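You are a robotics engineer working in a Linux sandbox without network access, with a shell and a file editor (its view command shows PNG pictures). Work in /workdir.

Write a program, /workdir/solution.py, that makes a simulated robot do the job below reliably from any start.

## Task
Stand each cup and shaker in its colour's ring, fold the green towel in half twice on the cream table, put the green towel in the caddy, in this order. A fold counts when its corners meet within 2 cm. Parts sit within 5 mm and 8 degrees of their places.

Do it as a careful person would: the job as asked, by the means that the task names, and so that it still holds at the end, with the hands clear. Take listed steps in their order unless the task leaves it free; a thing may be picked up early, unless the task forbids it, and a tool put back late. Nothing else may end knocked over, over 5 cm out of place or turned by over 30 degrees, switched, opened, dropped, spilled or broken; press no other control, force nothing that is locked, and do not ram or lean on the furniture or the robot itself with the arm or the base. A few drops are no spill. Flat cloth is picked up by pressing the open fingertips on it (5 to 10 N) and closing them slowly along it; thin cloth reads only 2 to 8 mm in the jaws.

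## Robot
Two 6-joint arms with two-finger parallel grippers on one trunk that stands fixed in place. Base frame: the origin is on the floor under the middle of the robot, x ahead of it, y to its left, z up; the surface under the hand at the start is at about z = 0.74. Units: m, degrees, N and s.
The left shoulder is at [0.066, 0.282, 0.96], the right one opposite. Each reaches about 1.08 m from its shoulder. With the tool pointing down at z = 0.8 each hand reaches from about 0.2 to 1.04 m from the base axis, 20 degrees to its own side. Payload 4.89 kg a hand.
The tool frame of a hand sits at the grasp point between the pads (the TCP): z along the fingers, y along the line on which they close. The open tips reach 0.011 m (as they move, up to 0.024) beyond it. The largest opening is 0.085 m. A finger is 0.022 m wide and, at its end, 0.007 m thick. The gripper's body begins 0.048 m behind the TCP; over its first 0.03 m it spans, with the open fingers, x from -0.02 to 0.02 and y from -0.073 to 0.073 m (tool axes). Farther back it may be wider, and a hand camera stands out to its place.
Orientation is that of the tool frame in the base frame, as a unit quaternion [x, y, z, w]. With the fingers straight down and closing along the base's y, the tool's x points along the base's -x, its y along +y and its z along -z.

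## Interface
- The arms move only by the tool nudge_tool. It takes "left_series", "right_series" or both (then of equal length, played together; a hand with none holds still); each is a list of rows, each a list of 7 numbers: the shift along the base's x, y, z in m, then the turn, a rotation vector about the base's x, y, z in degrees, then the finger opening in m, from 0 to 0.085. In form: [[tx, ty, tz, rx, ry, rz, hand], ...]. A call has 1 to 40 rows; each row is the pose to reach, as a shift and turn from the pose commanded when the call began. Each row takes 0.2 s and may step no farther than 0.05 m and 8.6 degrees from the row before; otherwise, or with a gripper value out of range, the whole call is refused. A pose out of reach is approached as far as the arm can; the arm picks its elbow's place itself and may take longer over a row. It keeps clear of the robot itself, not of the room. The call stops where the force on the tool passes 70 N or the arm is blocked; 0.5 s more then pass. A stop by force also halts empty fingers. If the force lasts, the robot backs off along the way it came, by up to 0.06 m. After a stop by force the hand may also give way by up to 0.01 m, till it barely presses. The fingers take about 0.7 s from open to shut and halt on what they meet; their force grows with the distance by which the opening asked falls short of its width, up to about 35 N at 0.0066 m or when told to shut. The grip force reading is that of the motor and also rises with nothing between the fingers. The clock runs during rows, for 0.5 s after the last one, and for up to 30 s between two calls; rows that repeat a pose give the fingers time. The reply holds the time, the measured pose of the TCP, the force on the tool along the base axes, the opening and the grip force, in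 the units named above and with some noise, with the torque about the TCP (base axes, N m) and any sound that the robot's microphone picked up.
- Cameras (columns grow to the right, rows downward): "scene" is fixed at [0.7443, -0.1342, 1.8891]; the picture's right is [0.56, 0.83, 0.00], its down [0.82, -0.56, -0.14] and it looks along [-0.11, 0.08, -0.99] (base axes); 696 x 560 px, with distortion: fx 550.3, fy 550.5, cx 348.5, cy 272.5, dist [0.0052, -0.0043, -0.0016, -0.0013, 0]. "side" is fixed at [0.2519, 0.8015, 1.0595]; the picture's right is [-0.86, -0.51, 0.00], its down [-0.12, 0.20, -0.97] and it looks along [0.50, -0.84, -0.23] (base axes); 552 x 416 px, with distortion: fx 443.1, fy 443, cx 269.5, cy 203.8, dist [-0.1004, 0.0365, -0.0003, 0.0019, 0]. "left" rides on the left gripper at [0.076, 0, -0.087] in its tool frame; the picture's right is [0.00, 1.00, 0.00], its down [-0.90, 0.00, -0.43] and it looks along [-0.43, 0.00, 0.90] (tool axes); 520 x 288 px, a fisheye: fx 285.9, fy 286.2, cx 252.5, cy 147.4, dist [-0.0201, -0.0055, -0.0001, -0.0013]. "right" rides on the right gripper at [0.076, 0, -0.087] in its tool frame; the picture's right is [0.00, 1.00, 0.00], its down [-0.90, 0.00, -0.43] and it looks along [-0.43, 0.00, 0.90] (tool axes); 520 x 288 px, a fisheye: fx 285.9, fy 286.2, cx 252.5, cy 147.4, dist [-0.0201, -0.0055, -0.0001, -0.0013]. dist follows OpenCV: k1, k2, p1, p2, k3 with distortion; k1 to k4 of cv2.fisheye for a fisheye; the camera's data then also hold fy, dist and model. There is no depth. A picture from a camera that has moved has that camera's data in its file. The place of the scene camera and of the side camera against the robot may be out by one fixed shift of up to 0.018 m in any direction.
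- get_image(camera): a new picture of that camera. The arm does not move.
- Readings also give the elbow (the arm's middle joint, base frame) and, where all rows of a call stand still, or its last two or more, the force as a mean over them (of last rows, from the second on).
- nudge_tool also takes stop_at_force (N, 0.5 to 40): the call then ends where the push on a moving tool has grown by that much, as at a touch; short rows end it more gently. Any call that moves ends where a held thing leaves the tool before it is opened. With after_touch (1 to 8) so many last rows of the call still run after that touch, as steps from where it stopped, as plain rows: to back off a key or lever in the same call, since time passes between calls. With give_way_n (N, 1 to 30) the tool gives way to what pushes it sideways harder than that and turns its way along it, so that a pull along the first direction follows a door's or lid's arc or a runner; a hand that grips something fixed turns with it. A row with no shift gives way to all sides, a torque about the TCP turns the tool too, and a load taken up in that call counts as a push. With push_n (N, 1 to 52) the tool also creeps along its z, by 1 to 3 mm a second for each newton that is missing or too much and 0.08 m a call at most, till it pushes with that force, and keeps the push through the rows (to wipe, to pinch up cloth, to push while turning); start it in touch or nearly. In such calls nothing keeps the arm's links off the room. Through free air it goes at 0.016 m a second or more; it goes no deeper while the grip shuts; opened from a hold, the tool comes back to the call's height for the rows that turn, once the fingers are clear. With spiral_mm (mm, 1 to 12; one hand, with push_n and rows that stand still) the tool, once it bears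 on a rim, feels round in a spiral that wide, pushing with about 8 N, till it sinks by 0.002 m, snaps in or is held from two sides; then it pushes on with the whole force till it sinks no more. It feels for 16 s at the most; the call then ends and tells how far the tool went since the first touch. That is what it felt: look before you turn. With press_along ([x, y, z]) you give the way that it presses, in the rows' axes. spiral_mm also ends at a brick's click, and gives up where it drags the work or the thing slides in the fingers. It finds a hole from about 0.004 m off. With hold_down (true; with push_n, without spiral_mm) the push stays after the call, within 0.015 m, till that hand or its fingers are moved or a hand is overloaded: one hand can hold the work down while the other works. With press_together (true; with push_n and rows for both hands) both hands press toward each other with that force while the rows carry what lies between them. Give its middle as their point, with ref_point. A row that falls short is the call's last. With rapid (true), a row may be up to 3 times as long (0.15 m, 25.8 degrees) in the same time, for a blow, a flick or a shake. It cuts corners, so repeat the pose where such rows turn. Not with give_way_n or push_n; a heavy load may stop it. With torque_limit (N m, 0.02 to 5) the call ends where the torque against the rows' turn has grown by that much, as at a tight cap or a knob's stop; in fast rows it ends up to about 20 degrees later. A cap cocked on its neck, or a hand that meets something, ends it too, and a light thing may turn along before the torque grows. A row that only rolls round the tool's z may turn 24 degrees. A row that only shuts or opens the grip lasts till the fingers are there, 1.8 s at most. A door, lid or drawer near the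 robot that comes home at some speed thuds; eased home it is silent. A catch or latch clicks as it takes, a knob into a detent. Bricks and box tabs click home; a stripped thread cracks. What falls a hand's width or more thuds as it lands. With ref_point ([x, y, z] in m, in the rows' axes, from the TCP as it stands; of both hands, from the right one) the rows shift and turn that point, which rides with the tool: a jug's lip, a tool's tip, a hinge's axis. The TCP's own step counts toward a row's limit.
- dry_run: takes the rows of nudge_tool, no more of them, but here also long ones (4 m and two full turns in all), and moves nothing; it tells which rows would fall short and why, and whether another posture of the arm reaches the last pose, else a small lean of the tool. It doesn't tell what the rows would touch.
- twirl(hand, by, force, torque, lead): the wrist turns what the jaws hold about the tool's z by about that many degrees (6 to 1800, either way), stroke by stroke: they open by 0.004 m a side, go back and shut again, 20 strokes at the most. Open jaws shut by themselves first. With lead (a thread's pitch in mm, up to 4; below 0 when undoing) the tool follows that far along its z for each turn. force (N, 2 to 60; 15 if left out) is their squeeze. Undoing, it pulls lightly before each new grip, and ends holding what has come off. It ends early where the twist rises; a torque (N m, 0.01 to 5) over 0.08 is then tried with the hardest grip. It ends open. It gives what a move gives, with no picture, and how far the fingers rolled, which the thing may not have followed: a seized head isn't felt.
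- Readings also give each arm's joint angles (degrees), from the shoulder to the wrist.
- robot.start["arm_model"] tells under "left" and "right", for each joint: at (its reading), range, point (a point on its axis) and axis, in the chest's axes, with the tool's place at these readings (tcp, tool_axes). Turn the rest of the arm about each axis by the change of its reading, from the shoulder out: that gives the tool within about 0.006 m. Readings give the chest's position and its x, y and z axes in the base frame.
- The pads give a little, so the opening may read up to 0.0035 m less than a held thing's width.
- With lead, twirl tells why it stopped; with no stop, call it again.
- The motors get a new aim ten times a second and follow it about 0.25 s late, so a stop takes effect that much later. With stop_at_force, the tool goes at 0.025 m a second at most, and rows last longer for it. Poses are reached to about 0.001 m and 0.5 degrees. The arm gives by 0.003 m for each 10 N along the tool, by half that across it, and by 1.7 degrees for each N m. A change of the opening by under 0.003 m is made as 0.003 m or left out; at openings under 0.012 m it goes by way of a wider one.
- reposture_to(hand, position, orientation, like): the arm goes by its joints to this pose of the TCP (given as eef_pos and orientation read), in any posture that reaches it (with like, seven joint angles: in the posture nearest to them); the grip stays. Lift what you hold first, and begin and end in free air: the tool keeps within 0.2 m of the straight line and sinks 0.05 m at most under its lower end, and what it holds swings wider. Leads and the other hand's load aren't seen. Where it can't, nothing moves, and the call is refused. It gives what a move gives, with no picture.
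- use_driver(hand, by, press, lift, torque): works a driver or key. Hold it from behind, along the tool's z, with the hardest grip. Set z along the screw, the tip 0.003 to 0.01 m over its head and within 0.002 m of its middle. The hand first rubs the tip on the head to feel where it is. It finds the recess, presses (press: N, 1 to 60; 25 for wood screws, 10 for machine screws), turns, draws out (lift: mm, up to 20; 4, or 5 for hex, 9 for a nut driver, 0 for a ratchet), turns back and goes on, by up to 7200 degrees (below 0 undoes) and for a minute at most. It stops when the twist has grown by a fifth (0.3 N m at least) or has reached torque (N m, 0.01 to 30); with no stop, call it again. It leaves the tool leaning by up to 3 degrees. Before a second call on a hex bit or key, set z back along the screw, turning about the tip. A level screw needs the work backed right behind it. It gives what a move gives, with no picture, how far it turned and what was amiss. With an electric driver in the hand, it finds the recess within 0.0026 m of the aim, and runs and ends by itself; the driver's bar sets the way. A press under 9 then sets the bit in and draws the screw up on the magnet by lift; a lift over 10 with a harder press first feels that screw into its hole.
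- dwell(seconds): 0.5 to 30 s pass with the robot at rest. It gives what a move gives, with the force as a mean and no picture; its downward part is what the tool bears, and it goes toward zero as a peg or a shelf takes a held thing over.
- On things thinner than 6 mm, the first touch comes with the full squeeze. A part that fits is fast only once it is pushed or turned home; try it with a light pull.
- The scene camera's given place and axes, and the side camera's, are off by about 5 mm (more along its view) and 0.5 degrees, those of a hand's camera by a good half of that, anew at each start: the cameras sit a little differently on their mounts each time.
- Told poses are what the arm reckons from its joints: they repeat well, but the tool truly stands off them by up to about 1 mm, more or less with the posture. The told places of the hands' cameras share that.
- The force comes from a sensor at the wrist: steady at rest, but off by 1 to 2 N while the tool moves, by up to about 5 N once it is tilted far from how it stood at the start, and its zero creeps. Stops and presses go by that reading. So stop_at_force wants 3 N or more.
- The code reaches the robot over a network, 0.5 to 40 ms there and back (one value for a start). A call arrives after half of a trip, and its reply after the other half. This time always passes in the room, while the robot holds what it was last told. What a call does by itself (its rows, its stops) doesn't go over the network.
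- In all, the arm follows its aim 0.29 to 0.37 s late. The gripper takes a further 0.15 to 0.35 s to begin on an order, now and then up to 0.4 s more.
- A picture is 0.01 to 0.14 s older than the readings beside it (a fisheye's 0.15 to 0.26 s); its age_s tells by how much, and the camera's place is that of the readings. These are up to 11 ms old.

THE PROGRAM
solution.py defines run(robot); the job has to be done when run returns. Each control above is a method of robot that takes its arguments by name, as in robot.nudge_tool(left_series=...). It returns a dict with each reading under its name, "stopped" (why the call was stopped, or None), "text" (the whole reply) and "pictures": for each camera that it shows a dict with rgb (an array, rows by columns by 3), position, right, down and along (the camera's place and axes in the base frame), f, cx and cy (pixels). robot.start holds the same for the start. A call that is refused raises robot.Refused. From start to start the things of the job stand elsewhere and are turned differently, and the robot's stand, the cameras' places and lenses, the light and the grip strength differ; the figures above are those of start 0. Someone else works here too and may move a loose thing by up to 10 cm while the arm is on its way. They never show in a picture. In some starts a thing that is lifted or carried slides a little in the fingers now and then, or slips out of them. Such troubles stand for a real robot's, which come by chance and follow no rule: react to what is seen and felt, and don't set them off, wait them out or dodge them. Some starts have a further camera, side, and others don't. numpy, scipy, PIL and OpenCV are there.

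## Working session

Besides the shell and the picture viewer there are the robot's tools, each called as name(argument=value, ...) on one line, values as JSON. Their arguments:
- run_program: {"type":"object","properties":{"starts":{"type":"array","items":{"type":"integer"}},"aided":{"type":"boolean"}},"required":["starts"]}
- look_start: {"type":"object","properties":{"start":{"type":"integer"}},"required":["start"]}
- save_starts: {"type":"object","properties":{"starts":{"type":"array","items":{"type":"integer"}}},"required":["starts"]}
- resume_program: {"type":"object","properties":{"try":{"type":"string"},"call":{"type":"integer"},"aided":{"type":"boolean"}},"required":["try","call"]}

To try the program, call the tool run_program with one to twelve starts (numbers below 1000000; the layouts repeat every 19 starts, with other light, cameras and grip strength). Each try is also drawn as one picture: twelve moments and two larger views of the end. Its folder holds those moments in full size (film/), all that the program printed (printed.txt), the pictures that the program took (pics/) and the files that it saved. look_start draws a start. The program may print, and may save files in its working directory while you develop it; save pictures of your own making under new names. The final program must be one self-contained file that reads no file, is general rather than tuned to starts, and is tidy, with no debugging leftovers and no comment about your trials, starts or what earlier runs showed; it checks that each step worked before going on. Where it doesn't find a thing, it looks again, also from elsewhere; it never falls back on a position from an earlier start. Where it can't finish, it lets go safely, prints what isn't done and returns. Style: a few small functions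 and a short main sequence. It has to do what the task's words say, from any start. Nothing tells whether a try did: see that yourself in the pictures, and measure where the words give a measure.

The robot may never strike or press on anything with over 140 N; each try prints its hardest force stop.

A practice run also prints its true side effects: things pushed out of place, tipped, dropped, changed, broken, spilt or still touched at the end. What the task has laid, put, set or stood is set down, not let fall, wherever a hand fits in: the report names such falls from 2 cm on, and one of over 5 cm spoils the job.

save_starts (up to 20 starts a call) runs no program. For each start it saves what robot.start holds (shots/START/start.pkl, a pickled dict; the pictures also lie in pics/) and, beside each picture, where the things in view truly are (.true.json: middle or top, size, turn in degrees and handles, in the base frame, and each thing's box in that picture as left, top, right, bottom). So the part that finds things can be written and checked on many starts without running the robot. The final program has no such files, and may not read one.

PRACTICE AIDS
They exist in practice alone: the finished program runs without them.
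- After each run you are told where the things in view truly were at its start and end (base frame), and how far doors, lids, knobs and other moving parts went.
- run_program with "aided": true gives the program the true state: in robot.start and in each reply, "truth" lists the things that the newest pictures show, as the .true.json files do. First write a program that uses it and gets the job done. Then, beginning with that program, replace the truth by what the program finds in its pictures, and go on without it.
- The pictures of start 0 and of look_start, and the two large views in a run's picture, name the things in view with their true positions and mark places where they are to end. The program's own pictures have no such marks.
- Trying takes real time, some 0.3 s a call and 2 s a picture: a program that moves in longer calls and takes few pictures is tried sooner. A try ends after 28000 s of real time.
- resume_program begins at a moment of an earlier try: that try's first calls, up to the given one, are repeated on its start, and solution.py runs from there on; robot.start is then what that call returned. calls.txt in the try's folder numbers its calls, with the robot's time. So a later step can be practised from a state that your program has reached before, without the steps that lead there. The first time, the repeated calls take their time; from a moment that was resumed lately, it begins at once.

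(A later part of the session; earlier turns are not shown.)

```bash
cd /workdir && cat src/vision.py src/pieces.py src/plan.py
```

```text
# ---------------------------------------------------------------- cameras

def project(picture, points):
    """Pixels (column, row) of points in the base frame; far outside the picture if behind it."""
    d = np.asarray(points, float) - picture["position"]
    x, y, z = (d @ np.asarray(picture[axis], float) for axis in ("right", "down", "along"))
    k = [*picture.get("dist", ()), 0, 0, 0, 0, 0]
    if picture.get("model") == "fisheye":
        r = np.maximum(np.hypot(x, y), 1e-9)
        t = np.arctan2(r, z)
        s = t * (1 + t**2 * (k[0] + t**2 * (k[1] + t**2 * (k[2] + t**2 * k[3])))) / r
        u, v, seen = x * s, y * s, t < 1.3
    else:
        x, y = x / np.maximum(z, 1e-6), y / np.maximum(z, 1e-6)
        r2 = np.minimum(x * x + y * y, 2.0)
        s = 1 + r2 * (k[0] + r2 * (k[1] + r2 * k[4]))
        u = x * s + 2 * k[2] * x * y + k[3] * (r2 + 2 * x * x)
        v = y * s + k[2] * (r2 + 2 * y * y) + 2 * k[3] * x * y
        seen = r2 < 2.0
    pixels = np.stack([picture["cx"] + picture["f"] * u,
                       picture["cy"] + picture.get("fy", picture["f"]) * v], axis=-1)
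    return np.where(seen[..., None], pixels, -1e4)


def sample(image, pixels, outside=0):
    """The image's values at these pixels."""
    flat = np.asarray(pixels, np.float32).reshape(-1, 2)
    padded = np.zeros((-(-len(flat) // 1024) * 1024, 2), np.float32)
    padded[:len(flat)] = flat
    out = cv2.remap(image, padded.reshape(-1, 1024, 2), None, cv2.INTER_LINEAR,
                    borderMode=cv2.BORDER_CONSTANT, borderValue=(outside,) * 4)
    return out.reshape(len(padded), -1)[:len(flat)].reshape(np.shape(pixels)[:-1] + image.shape[2:])


class Grid:
    """A level raster over the table; its rows run along x and its columns along y."""

    def __init__(self, centre, half, cell):
        self.cell = cell
        count = np.round(2 * np.broadcast_to(half, 2) / cell).astype(int) + 1
        self.origin = np.asarray(centre, float)[:2] - (count - 1) * cell / 2
        self.xy = self.origin + np.moveaxis(np.indices(count), 0, -1) * cell

    def view(self, picture, image, z, outside=0):
        return sample(image, project(picture, at_height(self.xy, z)), outside)

    def read(self, raster, xy, outside=0):
        return sample(raster.astype(np.float32), ((np.asarray(xy) - self.origin) / self.cell)[..., ::-1], outside)


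def log_colour(rgb):
    """Red against green, blue against green and lightness, as logarithms."""
    r, g, b = np.moveaxis(np.log(np.asarray(rgb, np.float32) + 4), -1, 0)
    return np.stack([r - g, b - g, (r + g + b) / 3], axis=-1)


def ramp(x, zero, one):
    return np.clip((x - zero) / (one - zero), 0, 1)


def table_colours(pictures, table):
    """How the bare cream table looks to each camera; it serves as the white balance."""
    grid = Grid(table, TABLE_HALF - 0.03, 0.008)

    def usual(camera, where):
        rgb = grid.view(pictures[camera], pictures[camera]["rgb"], TABLE_Z)
        seen = log_colour(rgb[where & (rgb.min(axis=-1) > 45) & (rgb.max(axis=-1) < 254)])
        if len(seen) < 20:
            return np.array([0.11, -0.2, 5.4])
        few = seen[::len(seen) // 300 + 1]
        alike = norm((few[:, None] - few) * (1, 1, 0.15)) < 0.05
        return np.median(few[alike[np.argmax(alike.sum(axis=1))]], axis=0)

    above = log_colour(grid.view(pictures["scene"], pictures["scene"]["rgb"], TABLE_Z))
    bare = ndimage.binary_erosion(norm((above - usual("scene", True)) * (1, 1, 0.15)) < 0.12, iterations=2)
    return {camera: usual(camera, bare) for camera in ("scene", *HANDS)}


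CREAM = np.array([0.05, -0.12, 0.0])
WOOD = np.array([0.16, -0.27])
HUES = {"red": (-4, 22, 0.2), "orange": (-44, 16, 0.42), "yellow": (-77, 12, 0.42),
        "green": (-138, 30, 0.24), "blue": (132, 30, 0.2), "purple": (80, 34, 0.12)}


class View:
    """A picture with its colours balanced, its edges marked and the robot's fingers blanked out."""

    def __init__(self, picture, white, hands=()):
        self.picture = picture
        rgb = picture["rgb"].astype(np.float32)
        self.colour = (log_colour(cv2.GaussianBlur(rgb, (0, 0), 0.8)) - white + CREAM).astype(np.float32)
        self.clear = np.ones(rgb.shape[:2], np.float32)
        self.clear = self.without([block for q in hands for block in finger_blocks(q)]).clear
        smooth = cv2.GaussianBlur(rgb, (0, 0), 0.9)
        dx, dy = (cv2.Sobel(smooth, -1, *order) / 8 for order in ((1, 0), (0, 1)))
        power = dot(dx, dx) + dot(dy, dy)
        scale = np.sqrt(power + 1e-6) * (2 * cv2.GaussianBlur(np.sqrt(power), (0, 0), 3) + 3)
        self.edges = np.dstack([dot(dx, dx) - dot(dy, dy), 2 * dot(dx, dy)]) * (self.clear / scale)[..., None]
        self.soft_edges = 2 * cv2.GaussianBlur(self.edges, (0, 0), 2.0)
        self.likenesses = {}

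    def without(self, blocks):
        """The view with these convex blocks of points blanked out."""
        view = copy(self)
        view.clear, view.likenesses = self.clear.copy(), {}
        for block in blocks:
            pixels = project(self.picture, block)
            if (pixels[:, 0] > -1e3).sum() > 2:
                outline = cv2.convexHull(np.round(pixels[pixels[:, 0] > -1e3]).astype(np.int32))
                cv2.fillConvexPoly(view.clear, outline, 0)
                cv2.polylines(view.clear, [outline], True, 0, 4)
        return view

    def likeness(self, name):
        """From 0 to 1, how much each pixel has the named colour."""
        if name not in self.likenesses:
            strength, light = norm(self.colour[..., :2]), self.colour[..., 2]
            if name == "white":
                like = ramp(norm(self.colour[..., :2] - CREAM[:2] / 2), 0.28, 0.14) * ramp(light, -1.4, -0.9)
            elif name == "outlined":
                edges = self.edges * (ramp(norm(self.edges), 0.2, 0.35) * self.clear)[..., None]
                like = cv2.GaussianBlur(norm(edges), (0, 0), 14) - norm(cv2.GaussianBlur(edges, (0, 0), 14))
            elif name == "paint":
                like = cv2.GaussianBlur(ramp(norm(self.colour[..., :2] - WOOD), 0.1, 0.35), (0, 0), 1.5)
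            elif name == "towel":
                greener, bluer = (dot(self.colour[..., :2] - CREAM[:2], heading(a)) for a in (-158, 112))
                like = ramp(greener, 0.1, 0.3) * ramp(bluer, 0.13, 0.08) * ramp(bluer, -0.3, -0.2)
            elif name == "black":
                like = ramp(strength, 0.32, 0.2) * ramp(light, -0.6, -1.0)
            else:
                hue, spread, least = HUES[name]
                like = ramp(abs(wrap(bearing(self.colour) - hue)), 1.5 * spread, 0.7 * spread)
                like *= ramp(strength, least, least + 0.16)
            self.likenesses[name] = like.astype(np.float32)
        return self.likenesses[name]


def finger_blocks(q):
    """Corner points of convex blocks that cover both fingers of a hand."""
    half, tip = q[6] / 2, tip_reach(q[6])
    sections = [(0.012, half, half + 0.009, tip + 0.001), (0.012, half, half + 0.016, tip - 0.036),
                (0.017, half - 0.002, half + 0.028, tip - 0.044), (0.021, 0.0, 0.075, -0.08)]
    return [q[:3] + rotation(q).apply([(sx * x, side * y, z) for x, *ys, z in pair for y in ys for sx in (-1, 1)])
            for side in (-1, 1) for pair in zip(sections, sections[1:])]


def normals_of(curves):
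    """Unit normals of curves of pixels that run along the second last axis."""
    return across(unit(np.gradient(curves, axis=-2)))


def edge_strength(view, pixels, normals, soft=False):
    x, y = normals[..., 0], normals[..., 1]
    return dot(sample(view.soft_edges if soft else view.edges, pixels), np.stack([x * x - y * y, 2 * x * y], axis=-1))


def align(outlines, views, spread, reaches, strength=edge_strength):
    """Fits a model to the edges in the views, from its parameters at zero, which may vary by about spread.

    outlines(parameters, view) gives curves of pixels and which of their points can be seen.
    Returns the parameters and the share of those points that lie on an edge.
    """
    x, spread = np.zeros(len(spread)), np.asarray(spread, float)
    for reach in reaches:
        found, steps = [], np.arange(-reach, reach + 0.1, 0.25)
        for view in views:
            curves, shown = outlines(x * spread, view)
            shown = shown & (sample(view.clear, curves) > 0.9)
            points, normals = curves[shown], normals_of(curves)[shown]
            if shown.any():
                profile = strength(view, points[:, None] + steps[:, None] * normals[:, None], normals[:, None])
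                peak = np.argmax(profile * (1 - 0.4 * (steps / reach) ** 2), axis=1)
                near = np.maximum(profile, 0) ** 4 * (abs(steps - steps[peak, None]) < 1.1) + 1e-12
                offset = (near @ steps) / near.sum(axis=1)
                weight = ramp(profile.max(axis=1), 0.12, 0.4)
                found.append((view, shown, points + offset[:, None] * normals, normals, weight))
        if not found:
            return x * spread, 0.0

        def misses(x):
            return np.concatenate([dot(outlines(x * spread, view)[0][shown] - points, normals)
                                   for view, shown, points, normals, _ in found])

        weights = np.concatenate([f[-1] for f in found])
        slopes = np.column_stack([misses(x + 0.01 * e) - misses(x) for e in np.eye(len(x))]) / 0.01
        miss, change = misses(x), np.zeros(len(x))
        for soft in reach * np.array([1.0, 0.6, 0.4, 0.3, 0.3]):
            w = 0.5 * weights / (1 + ((miss + slopes @ change) / soft) ** 2)
            change = -np.linalg.solve(slopes.T @ (w[:, None] * slopes) + np.eye(len(x)), slopes.T @ (w * miss) + x)
        x = x + change
    return x * spread, float(np.mean(weights * (abs(misses(x)) < 1.3)))


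AXES = ("right", "down", "along")


def mounted(picture, q, mount):
    """The picture with its camera placed by the hand's pose and the mount (place and axes in the tool frame)."""
    place, *axes = rotation(q).apply(mount)
    return dict(picture, position=q[:3] + place, **dict(zip(AXES, axes)))


def find_mount(pictures, poses):
    """How a hand's camera truly sits, from where its pictures show the open pads."""
    told = rotation(poses[0]).inv().apply([pictures[0]["position"] - poses[0][:3], *(pictures[0][a] for a in AXES)])
    half, tip = FULL_OPEN / 2, tip_reach(FULL_OPEN) - 0.0007
    corners = np.array([(-0.0102, half + 0.0003, tip - 0.03), (-0.0102, half, tip),
                        (0.0102, half, tip), (0.0102, half + 0.007, tip)])
    pad = np.linspace(corners[:-1], corners[1:], 18, axis=1)[:, 2:-2]
    pads = DOWN.apply(np.concatenate([pad, pad * (1, -1, 1)]).reshape(-1, 3)).reshape(6, -1, 3)

    def mount(x):
        return np.vstack([told[0] + x[:3], Rot.from_rotvec(x[3:]).apply(told[1:])])

    def outlines(x, view):
        return project(mounted(view.picture, pose((0, 0), 0), mount(x)), pads), np.ones(pads.shape[:2], bool)

    views = [View(picture, np.zeros(3)) for picture in pictures]
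    error, quality = max((align(outlines, views, [0.003] * 6, (reach, 0.7 * reach, 6, 4, 2, 2)) for reach in (22, 14, 8)),
                         key=lambda fit: fit[1])
    return mount(error) if quality > 0.7 else told


def find_table(picture):
    """The middle of the table, from the steps in brightness at its four edges."""
    grid = Grid((0.65, 0.0), (0.7, 1.0), 0.004)
    top = grid.view(picture, np.log(picture["rgb"].astype(np.float32).mean(axis=2) + 10), TABLE_Z, np.nan)
    centre = []
    for axis, half in enumerate(TABLE_HALF):
        lines = np.moveaxis(top, axis, 0)
        rise = np.nan_to_num(np.clip(lines[2:] - lines[:-2], -0.2, 0.2)).sum(axis=1)
        span = round(2 * half / grid.cell)
        centre.append(grid.origin[axis] + (np.argmax(rise[:-span] - rise[span:]) + 1) * grid.cell + half)
    return np.array(centre)


# ---------------------------------------------------------------- cups and shakers

PROFILES = {"cup": np.array([[-0.035, 0.0256], [0.035, 0.0284]]),
            "shaker": np.array([[-0.036, 0.016], [0.0245, 0.016], [0.0315, 0.016], [0.036, 0.013]])}


@dataclass(frozen=True, eq=False)
class Piece:
    """A cup or shaker with its axis from foot to top; centre and axis may be arrays of guesses."""
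    colour: str
    kind: str
    centre: np.ndarray = None
    axis: np.ndarray = None

    @property
    def name(self):
        return f"{self.colour} {self.kind}"

    @property
    def profile(self):
        """Its circles: how far along the axis from the centre, and their radii."""
        return PROFILES[self.kind]

    @property
    def radius(self):
        return self.profile[:, 1].max()

    @property
    def tilt(self):
        return np.degrees(np.arccos(np.clip(self.axis[2], -1, 1)))

    def resting(self, xy, axis=UP, floor=TABLE_Z):
        """The piece with that axis and its lowest point on the floor."""
        along, radius = self.profile.T
        drop = (norm(axis[..., None, :2]) * radius - axis[..., 2:] * along).max(axis=-1)
        return replace(self, centre=at_height(xy, floor + drop), axis=axis)

    def settled(self):
        """The fitted pose made upright or level, and set on the table, where it nearly is."""
        axis = UP if self.tilt < 6 else self.lying(bearing(self.axis)) if abs(self.tilt - 89) < 7 else self.axis
        floor = self.centre[2] - self.resting(self.centre, axis, 0.0).centre[2]
        return self.resting(self.centre, axis, floor if floor > TABLE_Z + 0.004 else TABLE_Z)

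    def lying(self, direction):
        """Its axis when it lies on its side."""
        rise, widening = self.profile[1] - self.profile[0]
        return unit(at_height(heading(direction), widening / rise))

    def frame(self):
        side = unit(np.cross(UP, self.axis) + (0, 1e-6, 0))
        return Rot.from_matrix(np.column_stack([np.cross(side, self.axis), side, self.axis]))

    def moved(self, shift, turn=(0.0, 0.0, 0.0)):
        return replace(self, centre=self.centre + shift, axis=Rot.from_rotvec(turn).apply(self.axis))

    def cloud(self):
        along, angle = np.meshgrid(np.linspace(*self.profile[[0, -1], 0], 12), np.arange(0, 360, 15))
        rings = np.interp(along, *self.profile.T)[..., None] * heading(angle)
        return self.centre + self.frame().apply(at_height(rings, along).reshape(-1, 3))

    def seen_from(self, view):
        """The camera's height along the axis and distance from it, and the axes toward and across it."""
        to_camera = view.picture["position"] - self.centre
        height = dot(to_camera, self.axis)[..., None]
        out = to_camera - height * self.axis
        return height, norm(out)[..., None] + 1e-6, unit(out), np.cross(self.axis, unit(out))

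    def pixels(self, view, local):
        """Pixels of points given as (toward the camera, across, along the axis)."""
        axes = np.stack([*self.seen_from(view)[2:], self.axis], axis=-2)
        return project(view.picture, self.centre[..., None, None, :] + local @ axes[..., None, :, :])

    def outlines(self, view, count=28):
        """Its circles and its two sides as curves of pixels, and which of their points face the camera."""
        height, distance = self.seen_from(view)[:2]
        along, radius = self.profile.T
        around = heading((np.arange(count) + 0.5) * 360 / count)
        limit = (radius[:-1] + (height - along[:-1]) * np.diff(radius) / np.diff(along)) / distance
        limits = np.concatenate([np.where(height < along[0], -2, 2), limit, np.where(height > along[-1], -2, 2)], axis=-1)
        circles = at_height(radius[:, None, None] * around, along[:, None])
        t = np.linspace(0.05, 0.95, count)
        turn = heading(np.degrees(np.arccos(np.clip(limit[..., :1], -1, 1))) * [-1, 1])[..., None, :]
        sides = at_height(np.interp(t, (0, 1), radius[:2])[:, None] * turn, np.interp(t, (0, 1), along[:2]))
        curves = np.concatenate([np.broadcast_to(circles, sides.shape[:-3] + circles.shape), sides], axis=-3)
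        shown = around[:, 0] > np.minimum(limits[..., :-1], limits[..., 1:])[..., None]
        has_sides = np.broadcast_to(abs(limit[..., :1, None]) < 0.8, sides.shape[:-1])
        return self.pixels(view, curves), np.concatenate([shown, has_sides], axis=-2)

    def colour_match(self, views):
        """From 0 to 1, how well the colours inside its outline agree with the views."""
        along, side = np.meshgrid(np.linspace(-0.028, 0.028, 6), np.array([-0.6, 0, 0.6]) * self.profile[0, 1])
        sums = 0
        for view in views:
            height, distance = (v[..., None] for v in self.seen_from(view)[:2])
            pixels = self.pixels(view, np.stack([0 * along, side, along], axis=-1))
            surface = along + (height - along) * np.minimum(self.radius / distance, 1)
            capped = (surface > self.profile[1, 0]) & (self.kind == "shaker")
            clear, like = sample(view.clear, pixels), sample(view.likeness(self.colour), pixels)
            metal = np.maximum(sample(view.likeness("white"), pixels), 0.6 * (1 - like))
            sums = sums + np.sum([like * clear * ~capped, clear * ~capped, metal * clear * capped, clear * capped], axis=(-1, -2))
        return sums[0] / (sums[1] + 2) * (0.5 + 0.5 * (sums[2] + 1) / (sums[3] + 1))

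    def edge_match(self, views, soft=False):
        """About 0 to 1, how well its circles and both its sides follow edges in the views."""
        total = length = 0
        for view in views:
            curves, shown = self.outlines(view, 14 if soft else 28)
            steps = np.gradient(curves, axis=-2)
            weight = shown * sample(view.clear, curves) * np.minimum(norm(steps), 20)
            total = total + (edge_strength(view, curves, across(unit(steps)), soft) * weight).sum(axis=-1)
            length = length + weight.sum(axis=-1)
        parts = np.maximum(total, 0) / (length + 8)
        return (parts ** 0.5 * length).sum(axis=-1) ** 2 / (length.sum(axis=-1) + 40) ** 2

    def match(self, views, soft=False):
        return self.edge_match(views, soft) * np.sqrt(0.02 + self.colour_match(views))

    def fitted(self, views, shift, turn, reaches=(6, 4, 2, 2)):
        """The piece moved onto the edges in the views, by about these rows of shifts and turns."""
        def place(x):
            return self.moved(x[:len(shift)] @ shift, x[len(shift):] @ turn)
        return place(align(lambda x, view: place(x).outlines(view), views, np.ones(len(shift) + len(turn)), reaches)[0])


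PIECES = ([Piece(colour, "cup") for colour in ("red", "yellow", "blue", "orange")]
          + [Piece(colour, "shaker") for colour in ("purple", "green", "black", "white")])


def overhead(grid, views, image, z):
    """The mean over the views of image(view), as seen from above at height z."""
    total, clear = (sum(grid.view(view.picture, f(view), z) for view in views) for f in (image, lambda view: view.clear))
    return total / (clear + 0.1)


def disc(radius):
    return cv2.getStructuringElement(cv2.MORPH_ELLIPSE, (2 * round(radius) + 1,) * 2)


def towel_mask(grid, views, z=TABLE_Z):
    """Where the towel is: the largest green patch, with its stripes filled in."""
    green = (overhead(grid, views, lambda view: view.likeness("green") * view.clear, z) > 0.4).astype(np.uint8)
    labels, count = ndimage.label(cv2.morphologyEx(green, cv2.MORPH_CLOSE, disc(0.012 / grid.cell)))
    areas = np.bincount(labels.ravel(), minlength=2)[1:] * grid.cell ** 2
    return ndimage.binary_fill_holes(labels == np.argmax(areas) + 1) & (areas.max() > 0.008)


def likely_spots(colour, views, grid, area, count):
    """Places within the area where that colour stands out, or for white anything with an outline."""
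    cue = "outlined" if colour == "white" else colour
    like = overhead(grid, views, lambda view: view.likeness(cue) * view.clear, TABLE_Z + 0.028)
    blob = (ndimage.gaussian_filter(like, 2.5) - 0.6 * ndimage.gaussian_filter(like, 7)) * area
    peaks = (blob == ndimage.maximum_filter(blob, 7)) & (blob > max(0.004, 0.2 * blob.max()))
    return list(grid.xy[peaks][np.argsort(-blob[peaks])[:count]])


def rough_poses(piece, views, spot):
    """The best few of many standing, leaning and lying poses near that spot, with their scores."""
    axes = np.vstack([UP, unit(at_height(heading(np.arange(0, 360, 45)), 3.7)), piece.lying(np.arange(0, 360, 15))])
    offsets = Grid((0, 0), 0.021, 0.006).xy.reshape(-1, 2)
    a, o, floor = (v.ravel() for v in np.meshgrid(range(len(axes)), range(len(offsets)), (0.003, 0.028)))
    guess = piece.resting(spot + offsets[o], axes[a], TABLE_Z + floor)
    likely = np.argsort(-guess.colour_match(views) - (a == 0) + 10 * floor)[:2400 if piece.colour == "white" else 900]
    guess = replace(guess, centre=guess.centre[likely], axis=guess.axis[likely])
    score = guess.match(views, soft=True)
    for _ in range(3):
        i = np.argmax(score)
        yield score[i], replace(guess, centre=guess.centre[i], axis=guess.axis[i])
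        score[(guess.axis @ guess.axis[i] > 0.9) & (norm(guess.centre - guess.centre[i]) < 0.012)] = -1


def find_piece(piece, views, grid, others=()):
    """The pose of the piece on that grid that fits the views best, and how well it fits."""
    views = [view.without([other.cloud() for other in others]) for view in views]
    towel = towel_mask(grid, views, TABLE_Z + 0.015)
    spots = (likely_spots(piece.colour, views, grid, ~towel, 8 if piece.colour in ("white", "black") else 4)
             + likely_spots(piece.colour, views, grid, towel, 3))

    def doubted(score, p):
        crowded = any(norm(p.centre - other.centre) < 0.028 for other in others)
        on_towel = p.colour in ("green", "white", "black") and grid.read(towel, p.centre[:2]) > 0.5
        return score * (0.0 if crowded else 0.65 if on_towel else 1.0)

    rough = sorted((found for spot in spots for found in rough_poses(piece, views, spot)), key=lambda f: -doubted(*f))
    fits = [p.fitted(views, 0.005 * np.eye(3), 0.12 * np.eye(3)) for _, p in rough[:8]]
    score, best = max([(0.0, None)] + [(doubted(p.match(views), p), p) for p in fits], key=lambda f: f[0])
    return best and best.settled(), score


# ---------------------------------------------------------------- planning grasps

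PITCHES = np.arange(-120, 121, 7.5)
SPINS = np.arange(0, 360, 15)


def hover(q):
    """Where the hand waits before a grasp, with the piece in view."""
    return shifted(q, 0.085 * unit(UP - rotation(q).apply(UP)))


def grasps(hand, piece, slack, table, clouds):
    """For each pitch of the tool against the piece's axis: the best pose round that axis and its cost."""
    angles = np.stack(np.meshgrid(SPINS, PITCHES), axis=-1).reshape(-1, 2)
    turns = piece.frame() * Rot.from_euler("ZY", angles, degrees=True) * DOWN
    width = 2 * piece.radius
    spots = piece.centre + 0.009 * piece.axis - (tip_reach(width) - 0.008) * turns.apply(UP)
    poses = pose_of(spots, turns, min(width + slack, FULL_OPEN), facing(hand, piece.centre))
    cost = np.full(len(poses), 10 * IMPOSSIBLE)
    fit = norm(poses[:, 3:5]) < 61
    q = poses[fit]
    stages = (q, opened(q, width), raised(q, 0.03), (q + hover(q)) / 2, hover(q), over(q), over(hover(q)))
    if fit.any():
        cost[fit] = np.max([risk(hand, stage, table, clouds) for stage in stages], axis=0)
        cost[fit] += (norm(q[:, 3:5]) / 110) ** 2 + (abs(q[:, 5] - facing(hand, piece.centre)) / 500) ** 2
    best = np.arange(len(PITCHES)) * len(SPINS) + cost.reshape(len(PITCHES), -1).argmin(axis=1)
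    return poses[best], cost[best]


def plan_move(hand, piece, goal, table, clouds):
    """The cost of taking the piece to goal with that hand, and the hand's poses at both ends."""
    takes, take_cost = grasps(hand, piece, 0.022, table, clouds)
    leaves, leave_cost = grasps(hand, goal, 0.01, table, clouds)
    best = np.argmin(take_cost + leave_cost)
    return take_cost[best] + leave_cost[best], takes[best], leaves[best]
```

```bash
cd /workdir && cat src/cloth.py src/towel.py src/exp7.py src/dev.py
```

```text
# ---------------------------------------------------------------- seeing the towel

LONG, SHORT, CLOTH = 0.48, 0.32, 0.0013
DIAGONAL = np.hypot(LONG, SHORT)


def filled(green):
    return cv2.morphologyEx(green.astype(np.uint8), cv2.MORPH_CLOSE, disc(6))


class Outline:
    """The towel's shape on the table, as all the views together leave it."""

    def __init__(self, views, table):
        self.grid = grid = Grid(table, TABLE_HALF + 0.02, 0.002)
        clear, like = (np.array([grid.view(v.picture, image(v), TABLE_Z + 0.002) for v in views])
                       for image in (lambda v: v.clear, lambda v: v.likeness("towel")))
        hidden = clear < 0.99
        nearest = np.argmin([norm(grid.xy - v.picture["position"][:2]) for v in views] + 9 * hidden, axis=0)
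        self.green = np.take_along_axis(like * ~hidden, nearest[None], axis=0)[0]
        patches = filled(self.green > 0.5)
        for green, unknown in zip(like, hidden):
            patches &= cv2.dilate(filled((green > 0.3) | unknown), disc(2))
        contours = cv2.findContours(patches, cv2.RETR_EXTERNAL, cv2.CHAIN_APPROX_NONE)[0]
        if not contours or max(map(cv2.contourArea, contours)) * grid.cell ** 2 < 0.002:
            raise Mishap("the towel is not in view")
        contour = max(contours, key=cv2.contourArea)
        self.mask = cv2.drawContours(np.zeros_like(patches), [contour], -1, 1, -1)
        self.rim = grid.xy[contour[:, 0, 1], contour[:, 0, 0]]
        self.points = grid.xy[self.mask > 0]
        self.area = len(self.points) * grid.cell ** 2
        self.centre = self.points.mean(axis=0)

    def inward(self, tip):
        return unit(self.points[norm(self.points - tip) < 0.045].mean(axis=0) - tip)

    def grip_at(self, tip):
        """Where, and with which yaw, to pinch that tip of the outline."""
        return tip + 0.024 * self.inward(tip), bearing(self.inward(tip))

    def squareness(self, tip):
        """Up to 1, how much that tip looks like a corner of the towel that lies flat and free."""
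        around = Grid((0, 0), 0.04, 0.002).xy.reshape(-1, 2)
        around = around[norm(around) < 0.04]
        inside = unit(around) @ self.inward(tip) > np.sqrt(0.5)
        spots = tip + around - 0.003 * self.inward(tip)
        return np.where(inside, self.grid.read(self.green, spots), -self.grid.read(self.mask, spots)).sum() / inside.sum()

    def tips(self):
        """The points that stick out, those most like a free corner first."""
        tips = np.unique(self.rim[np.argmax(heading(np.arange(0, 360, 10)) @ self.rim.T, axis=1)], axis=0)
        return sorted(tips, key=lambda tip: -self.squareness(tip) - 2 * norm(tip - self.centre))

    def long_edge(self):
        """The long edge that lies most freely on top, which the stripes meet squarely: its score and both its ends."""
        gx, gy = np.gradient(cv2.GaussianBlur(self.green, (0, 0), 1.0)) * cv2.erode(self.mask, disc(3))
        field = np.dstack([gx * gx - gy * gy, 2 * gx * gy, gx * gx + gy * gy])
        tips = np.array(self.tips())
        a, b = (tips[i] for i in np.nonzero(abs(norm(tips[:, None] - tips) - LONG + 0.03) < 0.06))
        if not len(a):
            return 0.0, None, None
        lines = a[:, None] + np.linspace(0.05, 0.95, 216)[:, None] * (b - a)[:, None]

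        def crossing(offsets):
            band = lines[:, :, None] + offsets[:, None] * across(unit(b - a))[:, None, None]
            sums = self.grid.read(field, band).reshape(len(a), 9, -1, 3).mean(axis=2)
            return dot(sums[..., :2], heading(2 * bearing(b - a))[:, None]) / (sums[..., 2] + 0.002)

        scores = (crossing(np.linspace(0.004, 0.03, 8)) - np.maximum(crossing(np.linspace(-0.03, -0.012, 6)), 0)).mean(axis=1)
        scores += 0.15 * np.array([self.squareness(p) + self.squareness(q) for p, q in zip(a, b)]) - abs(norm(b - a) - LONG)
        best = np.argmax(scores)
        return scores[best], a[best], b[best]


# ---------------------------------------------------------------- handling the towel

@dataclass
class Pinch:
    """Where the pads meet on the cloth; with a bias of 1 or -1 only the finger on that side of the yaw moves."""
    xy: np.ndarray
    yaw: float
    bias: float = 0.0
    opening: float = 0.062
    layers: int = 1

    def pose(self, height, width):
        xy = self.xy + self.bias * width / 2 * across(heading(self.yaw))
        return pose(xy, TABLE_Z + self.layers * CLOTH + tip_reach(width) + height, self.yaw, width)

    def suited(self, hand, turn=0.0):
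        """The same pinch with the wrist turned so that it has room for that turn to come."""
        middle = facing(hand, self.xy)
        half_turns = np.round((middle - turn / 2 - self.yaw) / 180)
        return replace(self, yaw=self.yaw + 180 * half_turns, bias=self.bias * (-1) ** half_turns)


def in_range(hand, xy, yaw):
    middle = facing(hand, xy)
    return middle + np.clip(wrap(yaw - middle), -155, 155)


def holding(room):
    return [h for h in HANDS if room.at[h][6] == 0 and room.width(h) > 0.0005]


def pinch(room, pinches):
    """Presses the open fingertips on the towel and closes them, for each of {hand: Pinch}."""
    room.move({h: [opened(over(room.at[h]), p.opening), p.pose(0.1, p.opening)] for h, p in pinches.items()})
    for press in (0.0015, 0.0025, 0.003):
        room.move({h: [p.pose(0.02, p.opening), p.pose(0.008, p.opening)] for h, p in pinches.items()})
        room.move({h: [p.pose(-press, p.opening)] for h, p in pinches.items()}, step=0.005)
        room.move({h: [p.pose(-press, w) for w in np.linspace(p.opening, 0, 4)[1:]] for h, p in pinches.items()})
        room.move({h: [p.pose(0.012, 0)] for h, p in pinches.items()}, step=0.02)
        pinches = {h: replace(p, opening=min(p.opening + 0.01, FULL_OPEN)) for h, p in pinches.items() if h not in holding(room)}
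        if not pinches:
            return
    raise Mishap("the towel was not caught")


def carry(room, *stages, **options):
    """Moves through the stages, each {hand: pose}, and checks that the towel stays in the fingers."""
    held = holding(room)
    for stage in stages:
        for _ in range(2):
            stop = room.move({h: [eased(h, q, room.table)] for h, q in stage.items()}, **options)
            if holding(room) != held:
                raise Mishap("the towel slipped")
            if "left the tool" not in (stop or ""):
                break


def release(room, hands):
    """Sets down what these hands hold of the towel and draws them back along the fingers."""
    room.move({h: [pose(room.at[h], min(room.at[h][2], 0.775), room.at[h][5], 0, room.at[h][3:5])] for h in hands})
    room.grip(hands, 0.02)
    room.move({h: [shifted(room.at[h], rotation(room.at[h]).apply([0, 0, -0.05])), raised(room.at[h], 0.12)] for h in hands})


def unpinch(room, pinches):
    """Undoes the pinches where the hands are now: the fingertips press on the cloth and open along it."""
    pinches = {h: replace(p, xy=room.at[h][:2], yaw=room.at[h][5]) for h, p in pinches.items()}
    room.move({h: [p.pose(-0.001, 0)] for h, p in pinches.items()}, step=0.005)
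    room.move({h: [p.pose(-0.001, w) for w in np.linspace(0, p.opening, 6)[1:]] for h, p in pinches.items()})
    room.move({h: [p.pose(0.12, p.opening)] for h, p in pinches.items()})


def look_at_towel(room, xy, hands=HANDS):
    room.move({h: [eased(h, pose(xy + np.array([0, SIDE[h] * 0.17]), 1.06, -90 * SIDE[h]), room.table)] for h in hands})
    return Outline(room.look(*hands), room.table)


def find_towel(room):
    room.move({h: [over(room.at[h]), rest_pose(h, room.table)] for h in HANDS})
    return look_at_towel(room, Outline(room.look("scene"), room.table).centre)


def work_spot(room):
    """The middle of the free part of the table."""
    return room.table + (-0.15, 0.05)


def pinch_a_tip(room, outline):
    """Pinches the likeliest corner that a hand can get at."""
    for tip in outline.tips():
        xy, yaw = outline.grip_at(tip)
        for hand in sorted(HANDS, key=lambda h: norm(shoulder(h)[:2] - xy)):
            grip = Pinch(xy, in_range(hand, xy, yaw))
            if risk(hand, grip.pose(0.01, grip.opening)[None], room.table)[0] < 1:
                room.go(OTHER[hand], rest_pose(OTHER[hand], room.table))
                pinch(room, {hand: grip})
                return hand
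    raise Failed("the towel is out of reach")


def take_tail(room, hand):
    """Hangs the towel from this hand, trails it over the table and pinches its far tip with the other."""
    side, other = SIDE[hand], OTHER[hand]
    x, y = room.table[0] - 0.22, room.table[1] + 0.045 + 0.03 * side

    def stage(along, z):
        return {hand: pose((x, y + side * along), z, -90 * side, 0)}

    room.go(other, eased(other, pose((x, y - side * 0.4), 1.0, 90 * side), room.table))
    q = room.at[hand]
    carry(room, {hand: pose(q, 1.0, q[5], 0)}, stage(0.0, 1.2), stage(-0.16, 1.35))
    carry(room, stage(-0.08, 1.27), stage(0.2, 0.98), stage(0.36, 0.86), step=0.04)
    outline = look_at_towel(room, (x, y), [other])
    xy, yaw = outline.grip_at(outline.rim[np.argmax(norm(outline.rim - room.at[hand][:2]))])
    pinch(room, {other: Pinch(xy, in_range(other, xy, yaw))})


def between(room):
    return room.at["left"][:2] - room.at["right"][:2]


def pair(room, centre, z, way=180.0, span=None, lean=0.0):
    """Both hands about that centre, in a line across the way, turned with that line and leaning that way."""
    turn = wrap(way + 90 - bearing(between(room)), 180)
    half = turned(unit(between(room)), turn) * (span or norm(between(room))) / 2
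    return {h: pose(centre + SIDE[h] * half, z, room.at[h][5] + turn, 0, lean * heading(way)) for h in HANDS}


def stretch(room):
    """Draws the hands apart until the towel is taut; tells how far apart they are then."""
    centre = work_spot(room) - (0.05, 0)
    carry(room, pair(room, centre, 0.87, span=norm(between(room)) - 0.02))
    carry(room, pair(room, centre, 0.87, span=DIAGONAL), stop_at_force=4)
    span = norm(between(room))
    carry(room, pair(room, centre, 0.87, span=span - 0.015))
    return span


def shake(room, way):
    held = {h: room.at[h] for h in holding(room)}
    room.move({h: [shifted(q, by * heading(way)) for by in (0.12, 0) * 3] for h, q in held.items()},
              step=0.13, hold=3, rapid=True)
    if holding(room) != list(held):
        raise Mishap("the towel slipped")


def lay(room, depth, centre, way=180.0, lean=0.0, shaken=False):
    """Hangs the towel between the hands and trails it that way onto the table, about that centre."""
    def stage(back, z, lean=0.0):
        return pair(room, centre + (depth / 2 - back) * heading(way), z, way, lean=lean)

    top = TABLE_Z + depth + 0.05
    carry(room, {h: raised(room.at[h], max(top - 0.08 - room.at[h][2], 0)) for h in HANDS}, stage(depth + 0.1, top))
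    if shaken:
        shake(room, way)
    carry(room, stage(depth - 0.02, top - 0.06), stage(0.07, 0.82, lean), stage(0, 0.775, lean), step=0.035)


def lay_by_diagonal(room, hand):
    """From any hold on the towel, gets two opposite corners and lays it down doubled between them."""
    for _ in range(3):
        take_tail(room, hand)
        if stretch(room) > DIAGONAL - 0.07:
            break
        release(room, [hand])
        hand = OTHER[hand]
    else:
        return release(room, [hand])
    lay(room, 0.27, work_spot(room), shaken=True)
    release(room, HANDS)


def share_out(grips):
    """Gives two pinches to the hands so that the arms do not cross, with the wrists ready to turn them abreast."""
    right, left = sorted(grips, key=lambda grip: grip.xy[1])
    turn = 90 - bearing(left.xy - right.xy)
    return {"left": left.suited("left", turn), "right": right.suited("right", turn)}
trace('pinch', 'find_towel', 'look_at_towel', 'pinch_a_tip', 'take_tail', 'stretch', 'lay', 'lay_by_diagonal', 'release', 'unpinch', 'shake')
def tc(room): return np.array(room.robot.truth['green towel']['own_corners'])[:, :2]
def offrect(c):
    ideal = np.array([(-0.24, -0.16), (0.24, -0.16), (0.24, 0.16), (-0.24, 0.16)]); c = c - c.mean(0)
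    u, _, v = np.linalg.svd(ideal.T @ c); return norm(ideal @ u @ v - c)
def relay(room, a, b, style, same):
    along = unit(b - a); into = across(along); gs = []
    for p, d in ((a, along), (b, -along)):
        if style in 'AB':
            g = Pinch(p + d * (0.07 if style == 'A' else 0.04) + 0.013 * into, bearing(into), -np.sign(across(into) @ d), 0.06 if style == 'A' else 0.055)
        else: g = Pinch(p + unit(d + into) * (0.015 if style == 'C' else 0.026), bearing(d + into), 0, 0.05 if style == 'C' else 0.062)
        gs.append(g)
    gs = share_out(gs); pinch(room, gs)
    way = (180 if into[0] > 0 else 0) if same else (0 if into[0] > 0 else 180)
    if same is None: way = 180
    lay(room, SHORT - 0.015, work_spot(room) + (0.1 * (way == 0), 0), way, shaken=START % 2 == 0)
    unpinch(room, gs) if style in 'AB' else release(room, HANDS)
    return work_spot(room) + (0.1 * (way == 0), 0)
def drape(room, a, b, depth, layers, way):
    u = unit(b - a); gs = [Pinch(p + 0.018 * d, bearing(d), 0, 0.06, layers) for p, d in ((a, u), (b, -u))]
    if layers == 1:
        gs = sorted(gs, key=lambda g: -g.xy[0]); gs = {'right': replace(gs[0], yaw=wrap(gs[0].yaw, 180)), 'left': replace(gs[1], yaw=wrap(gs[1].yaw, 180))}
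    else: gs = dict(zip(('right', 'left'), sorted(gs, key=lambda g: g.xy[1])))
    pinch(room, gs); log('WIDTHS', room.width('left'), room.width('right'))
    lay(room, depth, work_spot(room), way, 45); release(room, HANDS); look_at_towel(room, work_spot(room))
def folds(room):
    c = tc(room); tag('T fold1')
    drape(room, (c[0] + c[1]) / 2, (c[2] + c[3]) / 2, 0.24, 1, 225); c = tc(room)
    log('FOLD1', c[0] - c[1], c[3] - c[2])
    tag('T fold2'); mid = c.mean(0); back = across(unit(c[0] + c[1] - c[2] - c[3])); back *= -np.sign(back[0])
    drape(room, mid, mid + 0.236 * back, 0.16, 2, 135); c = tc(room); log('FOLD2', c - c.mean(0))
    tag('T stow'); o = Outline(room.look(*HANDS), room.table); C = np.array(room.robot.truth['cream table']['top'][:2]) + (0.003, -0.39)
    room.go('left', rest_pose('left', room.table))
    side, way, depth = (135, 180, 0.16) if START % 4 < 2 else (225, 90, 0.24)
    xy = o.centre + heading(side) * (((o.points - o.centre) @ heading(side)).max() - 0.022); turn = way - side
    g = Pinch(xy, side + 90, 0, 0.06, 4).suited('right', turn); pinch(room, {'right': g}); log('WIDTHS', room.width('right'))
    def st(back, z, lean=0): return {'right': pose(C + (depth / 2 - 0.012 - back) * heading(way), z, g.yaw + turn, 0, lean * heading(way))}
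    top = 0.776 + depth + 0.03; L = 30
    carry(room, {'right': raised(room.at['right'], top - 0.776)}, st(depth + 0.01, top), st(depth - 0.02, top - 0.05), st(0.06, 0.835, L), st(0, 0.795, L), step=0.03)
    room.grip(['right'], 0.02); room.go('right', shifted(room.at['right'], rotation(room.at['right']).apply([0, 0, -0.05])), over(room.at['right']), pose(C + (0, 0.2), 1.0, room.at['right'][5]), eased('right', pose(C + (-0.1, 0.03), 1.0), room.table))
    room.look('right'); c = tc(room); log('STOW', c - c.mean(0))
def run(robot):
    room = Room(Spy(robot)); tr = room.robot.truth; spot = None; k = 0; diagonals = 0
    while room.reply['t'] < 330:
        try:
            TAG[0] = 'T'
            if holding(room): lay_by_diagonal(room, holding(room)[0]); spot = work_spot(room)
            o = find_towel(room) if spot is None else look_at_towel(room, spot)
            score, a, b = o.long_edge(); off = offrect(tc(room)); log('STATE area %.2f edge %.2f off' % (o.area / 0.1536, score), np.round(off * 1e3))
            if k >= 2 and off.max() < 0.012: folds(room); return
            if score < 0.6: lay_by_diagonal(room, pinch_a_tip(room, o)); spot = work_spot(room)
            elif o.area < 0.62 * 0.1536: tag('T D'); spot = relay(room, a, b, 'D', None)
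            else:
                style, same = 'ABC'[(START + k) % 3], (START // 2 + k // 2) % 2 == 0; k += 1
                tag('T %s%s' % (style, 'same' if same else 'flip')); spot = relay(room, a, b, style, same)
        except Mishap as e:
            log('MISHAP', e); spot = None
            if len(holding(room)) == 2: release(room, ['right'])
            for h in HANDS:
                if h not in holding(room): room.go(h, opened(over(room.at[h]), 0.06))

# ---- development only
import time, pickle, builtins
_LOG = open('log.txt', 'a')
_T0 = time.time()
def log(*a):
    _LOG.write(' '.join(str(np.round(x, 4).tolist()) if isinstance(x, (np.ndarray, float)) else str(x) for x in a) + '\n'); _LOG.flush()
class Spy:
    def __init__(s, robot):
        s.r = robot; s.start = robot.start; s.Refused = robot.Refused; s.n = 0; s.truth = {}; s.last = robot.start
        s.note(robot.start)
    def note(s, o):
        for x in o.get('truth', []) or []:
            s.truth[x['name'] + (' top' if 'top' in x and x['name'] == 'caddy' else '')] = x
    def __getattr__(s, name):
        f = getattr(s.r, name)
        def call(**kw):
            t = time.time(); s.n += 1
            o = f(**kw); s.note(o)
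            if name == 'get_image':
                p = dict(o['pictures'][kw['camera']]); p['rgb'] = cv2.imencode('.png', p['rgb'][:, :, ::-1])[1]
                with open('shots.pkl', 'ab') as fh:
                    pickle.dump(dict(n=s.n, cam=kw['camera'], pic=p, truth=o.get('truth'), read={k: v for k, v in s.last.items() if k not in ('pictures', 'text', 'truth')}, tag=TAG[0]), fh)
                tw = [x for x in o.get('truth') or [] if 'own_corners' in x]
                log('#%d' % s.n, 'pic', kw['camera'], TAG[0], *([tw[0]['own_corners'], tw[0]['lies_open']] if tw and ('towel' in TAG[0] or TAG[0].startswith('T')) else []))
            elif 't' in o:
                s.last = o
                hs = [h for h in HANDS if h + '_series' in kw] or HANDS
                log('#%d' % s.n, name[:5], 't=%.1f real=%.0f' % (o['t'], time.time() - _T0), {k: v for k, v in kw.items() if 'series' not in k} or '', (o['stopped'] or '')[:90],
                    *['| %s %s F%s w%.4f' % (h[0], o[h + '_eef_pos'], o[h + '_force'], o[h + '_width']) for h in hs], *[l for l in o['text'].split('\n') if 'sound' in l or 'heard' in l])
            return o
        return call
TAG = ['']
def tag(t):
    TAG[0] = t; log('==', t)

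import os, functools, traceback
START = int(os.getcwd().split('start')[-1].split('_')[0]) if 'start' in os.getcwd() else 0
def _short(x):
    if isinstance(x, (np.ndarray, float)): return str(np.round(x, 3).tolist())
    if isinstance(x, dict): return '{' + ', '.join(f'{k}: {_short(v)}' for k, v in x.items()) + '}'
    if isinstance(x, (list, tuple)): return '(' + ', '.join(map(_short, x)) + ')'
    if type(x).__name__ == 'Piece': return f'{x.name} {_short(x.centre)} {_short(x.axis)}'
    return str(x) if isinstance(x, (str, int, bool, type(None))) else ''
def trace(*names):
    for name in names:
        def wrap_(f, name=name):
            def g(*a, **k):
                old = TAG[0]; TAG[0] = old + '/' + name; log('==', TAG[0], *map(_short, a), _short(k) if k else '')
                try:
                    r = f(*a, **k)
                    if r is not None and _short(r): log('=>', name, _short(r))
                    return r
                except Exception as e:
                    log('!!', name, type(e).__name__, e); raise
                finally: TAG[0] = old
            return g
        globals()[name] = wrap_(globals()[name])
```

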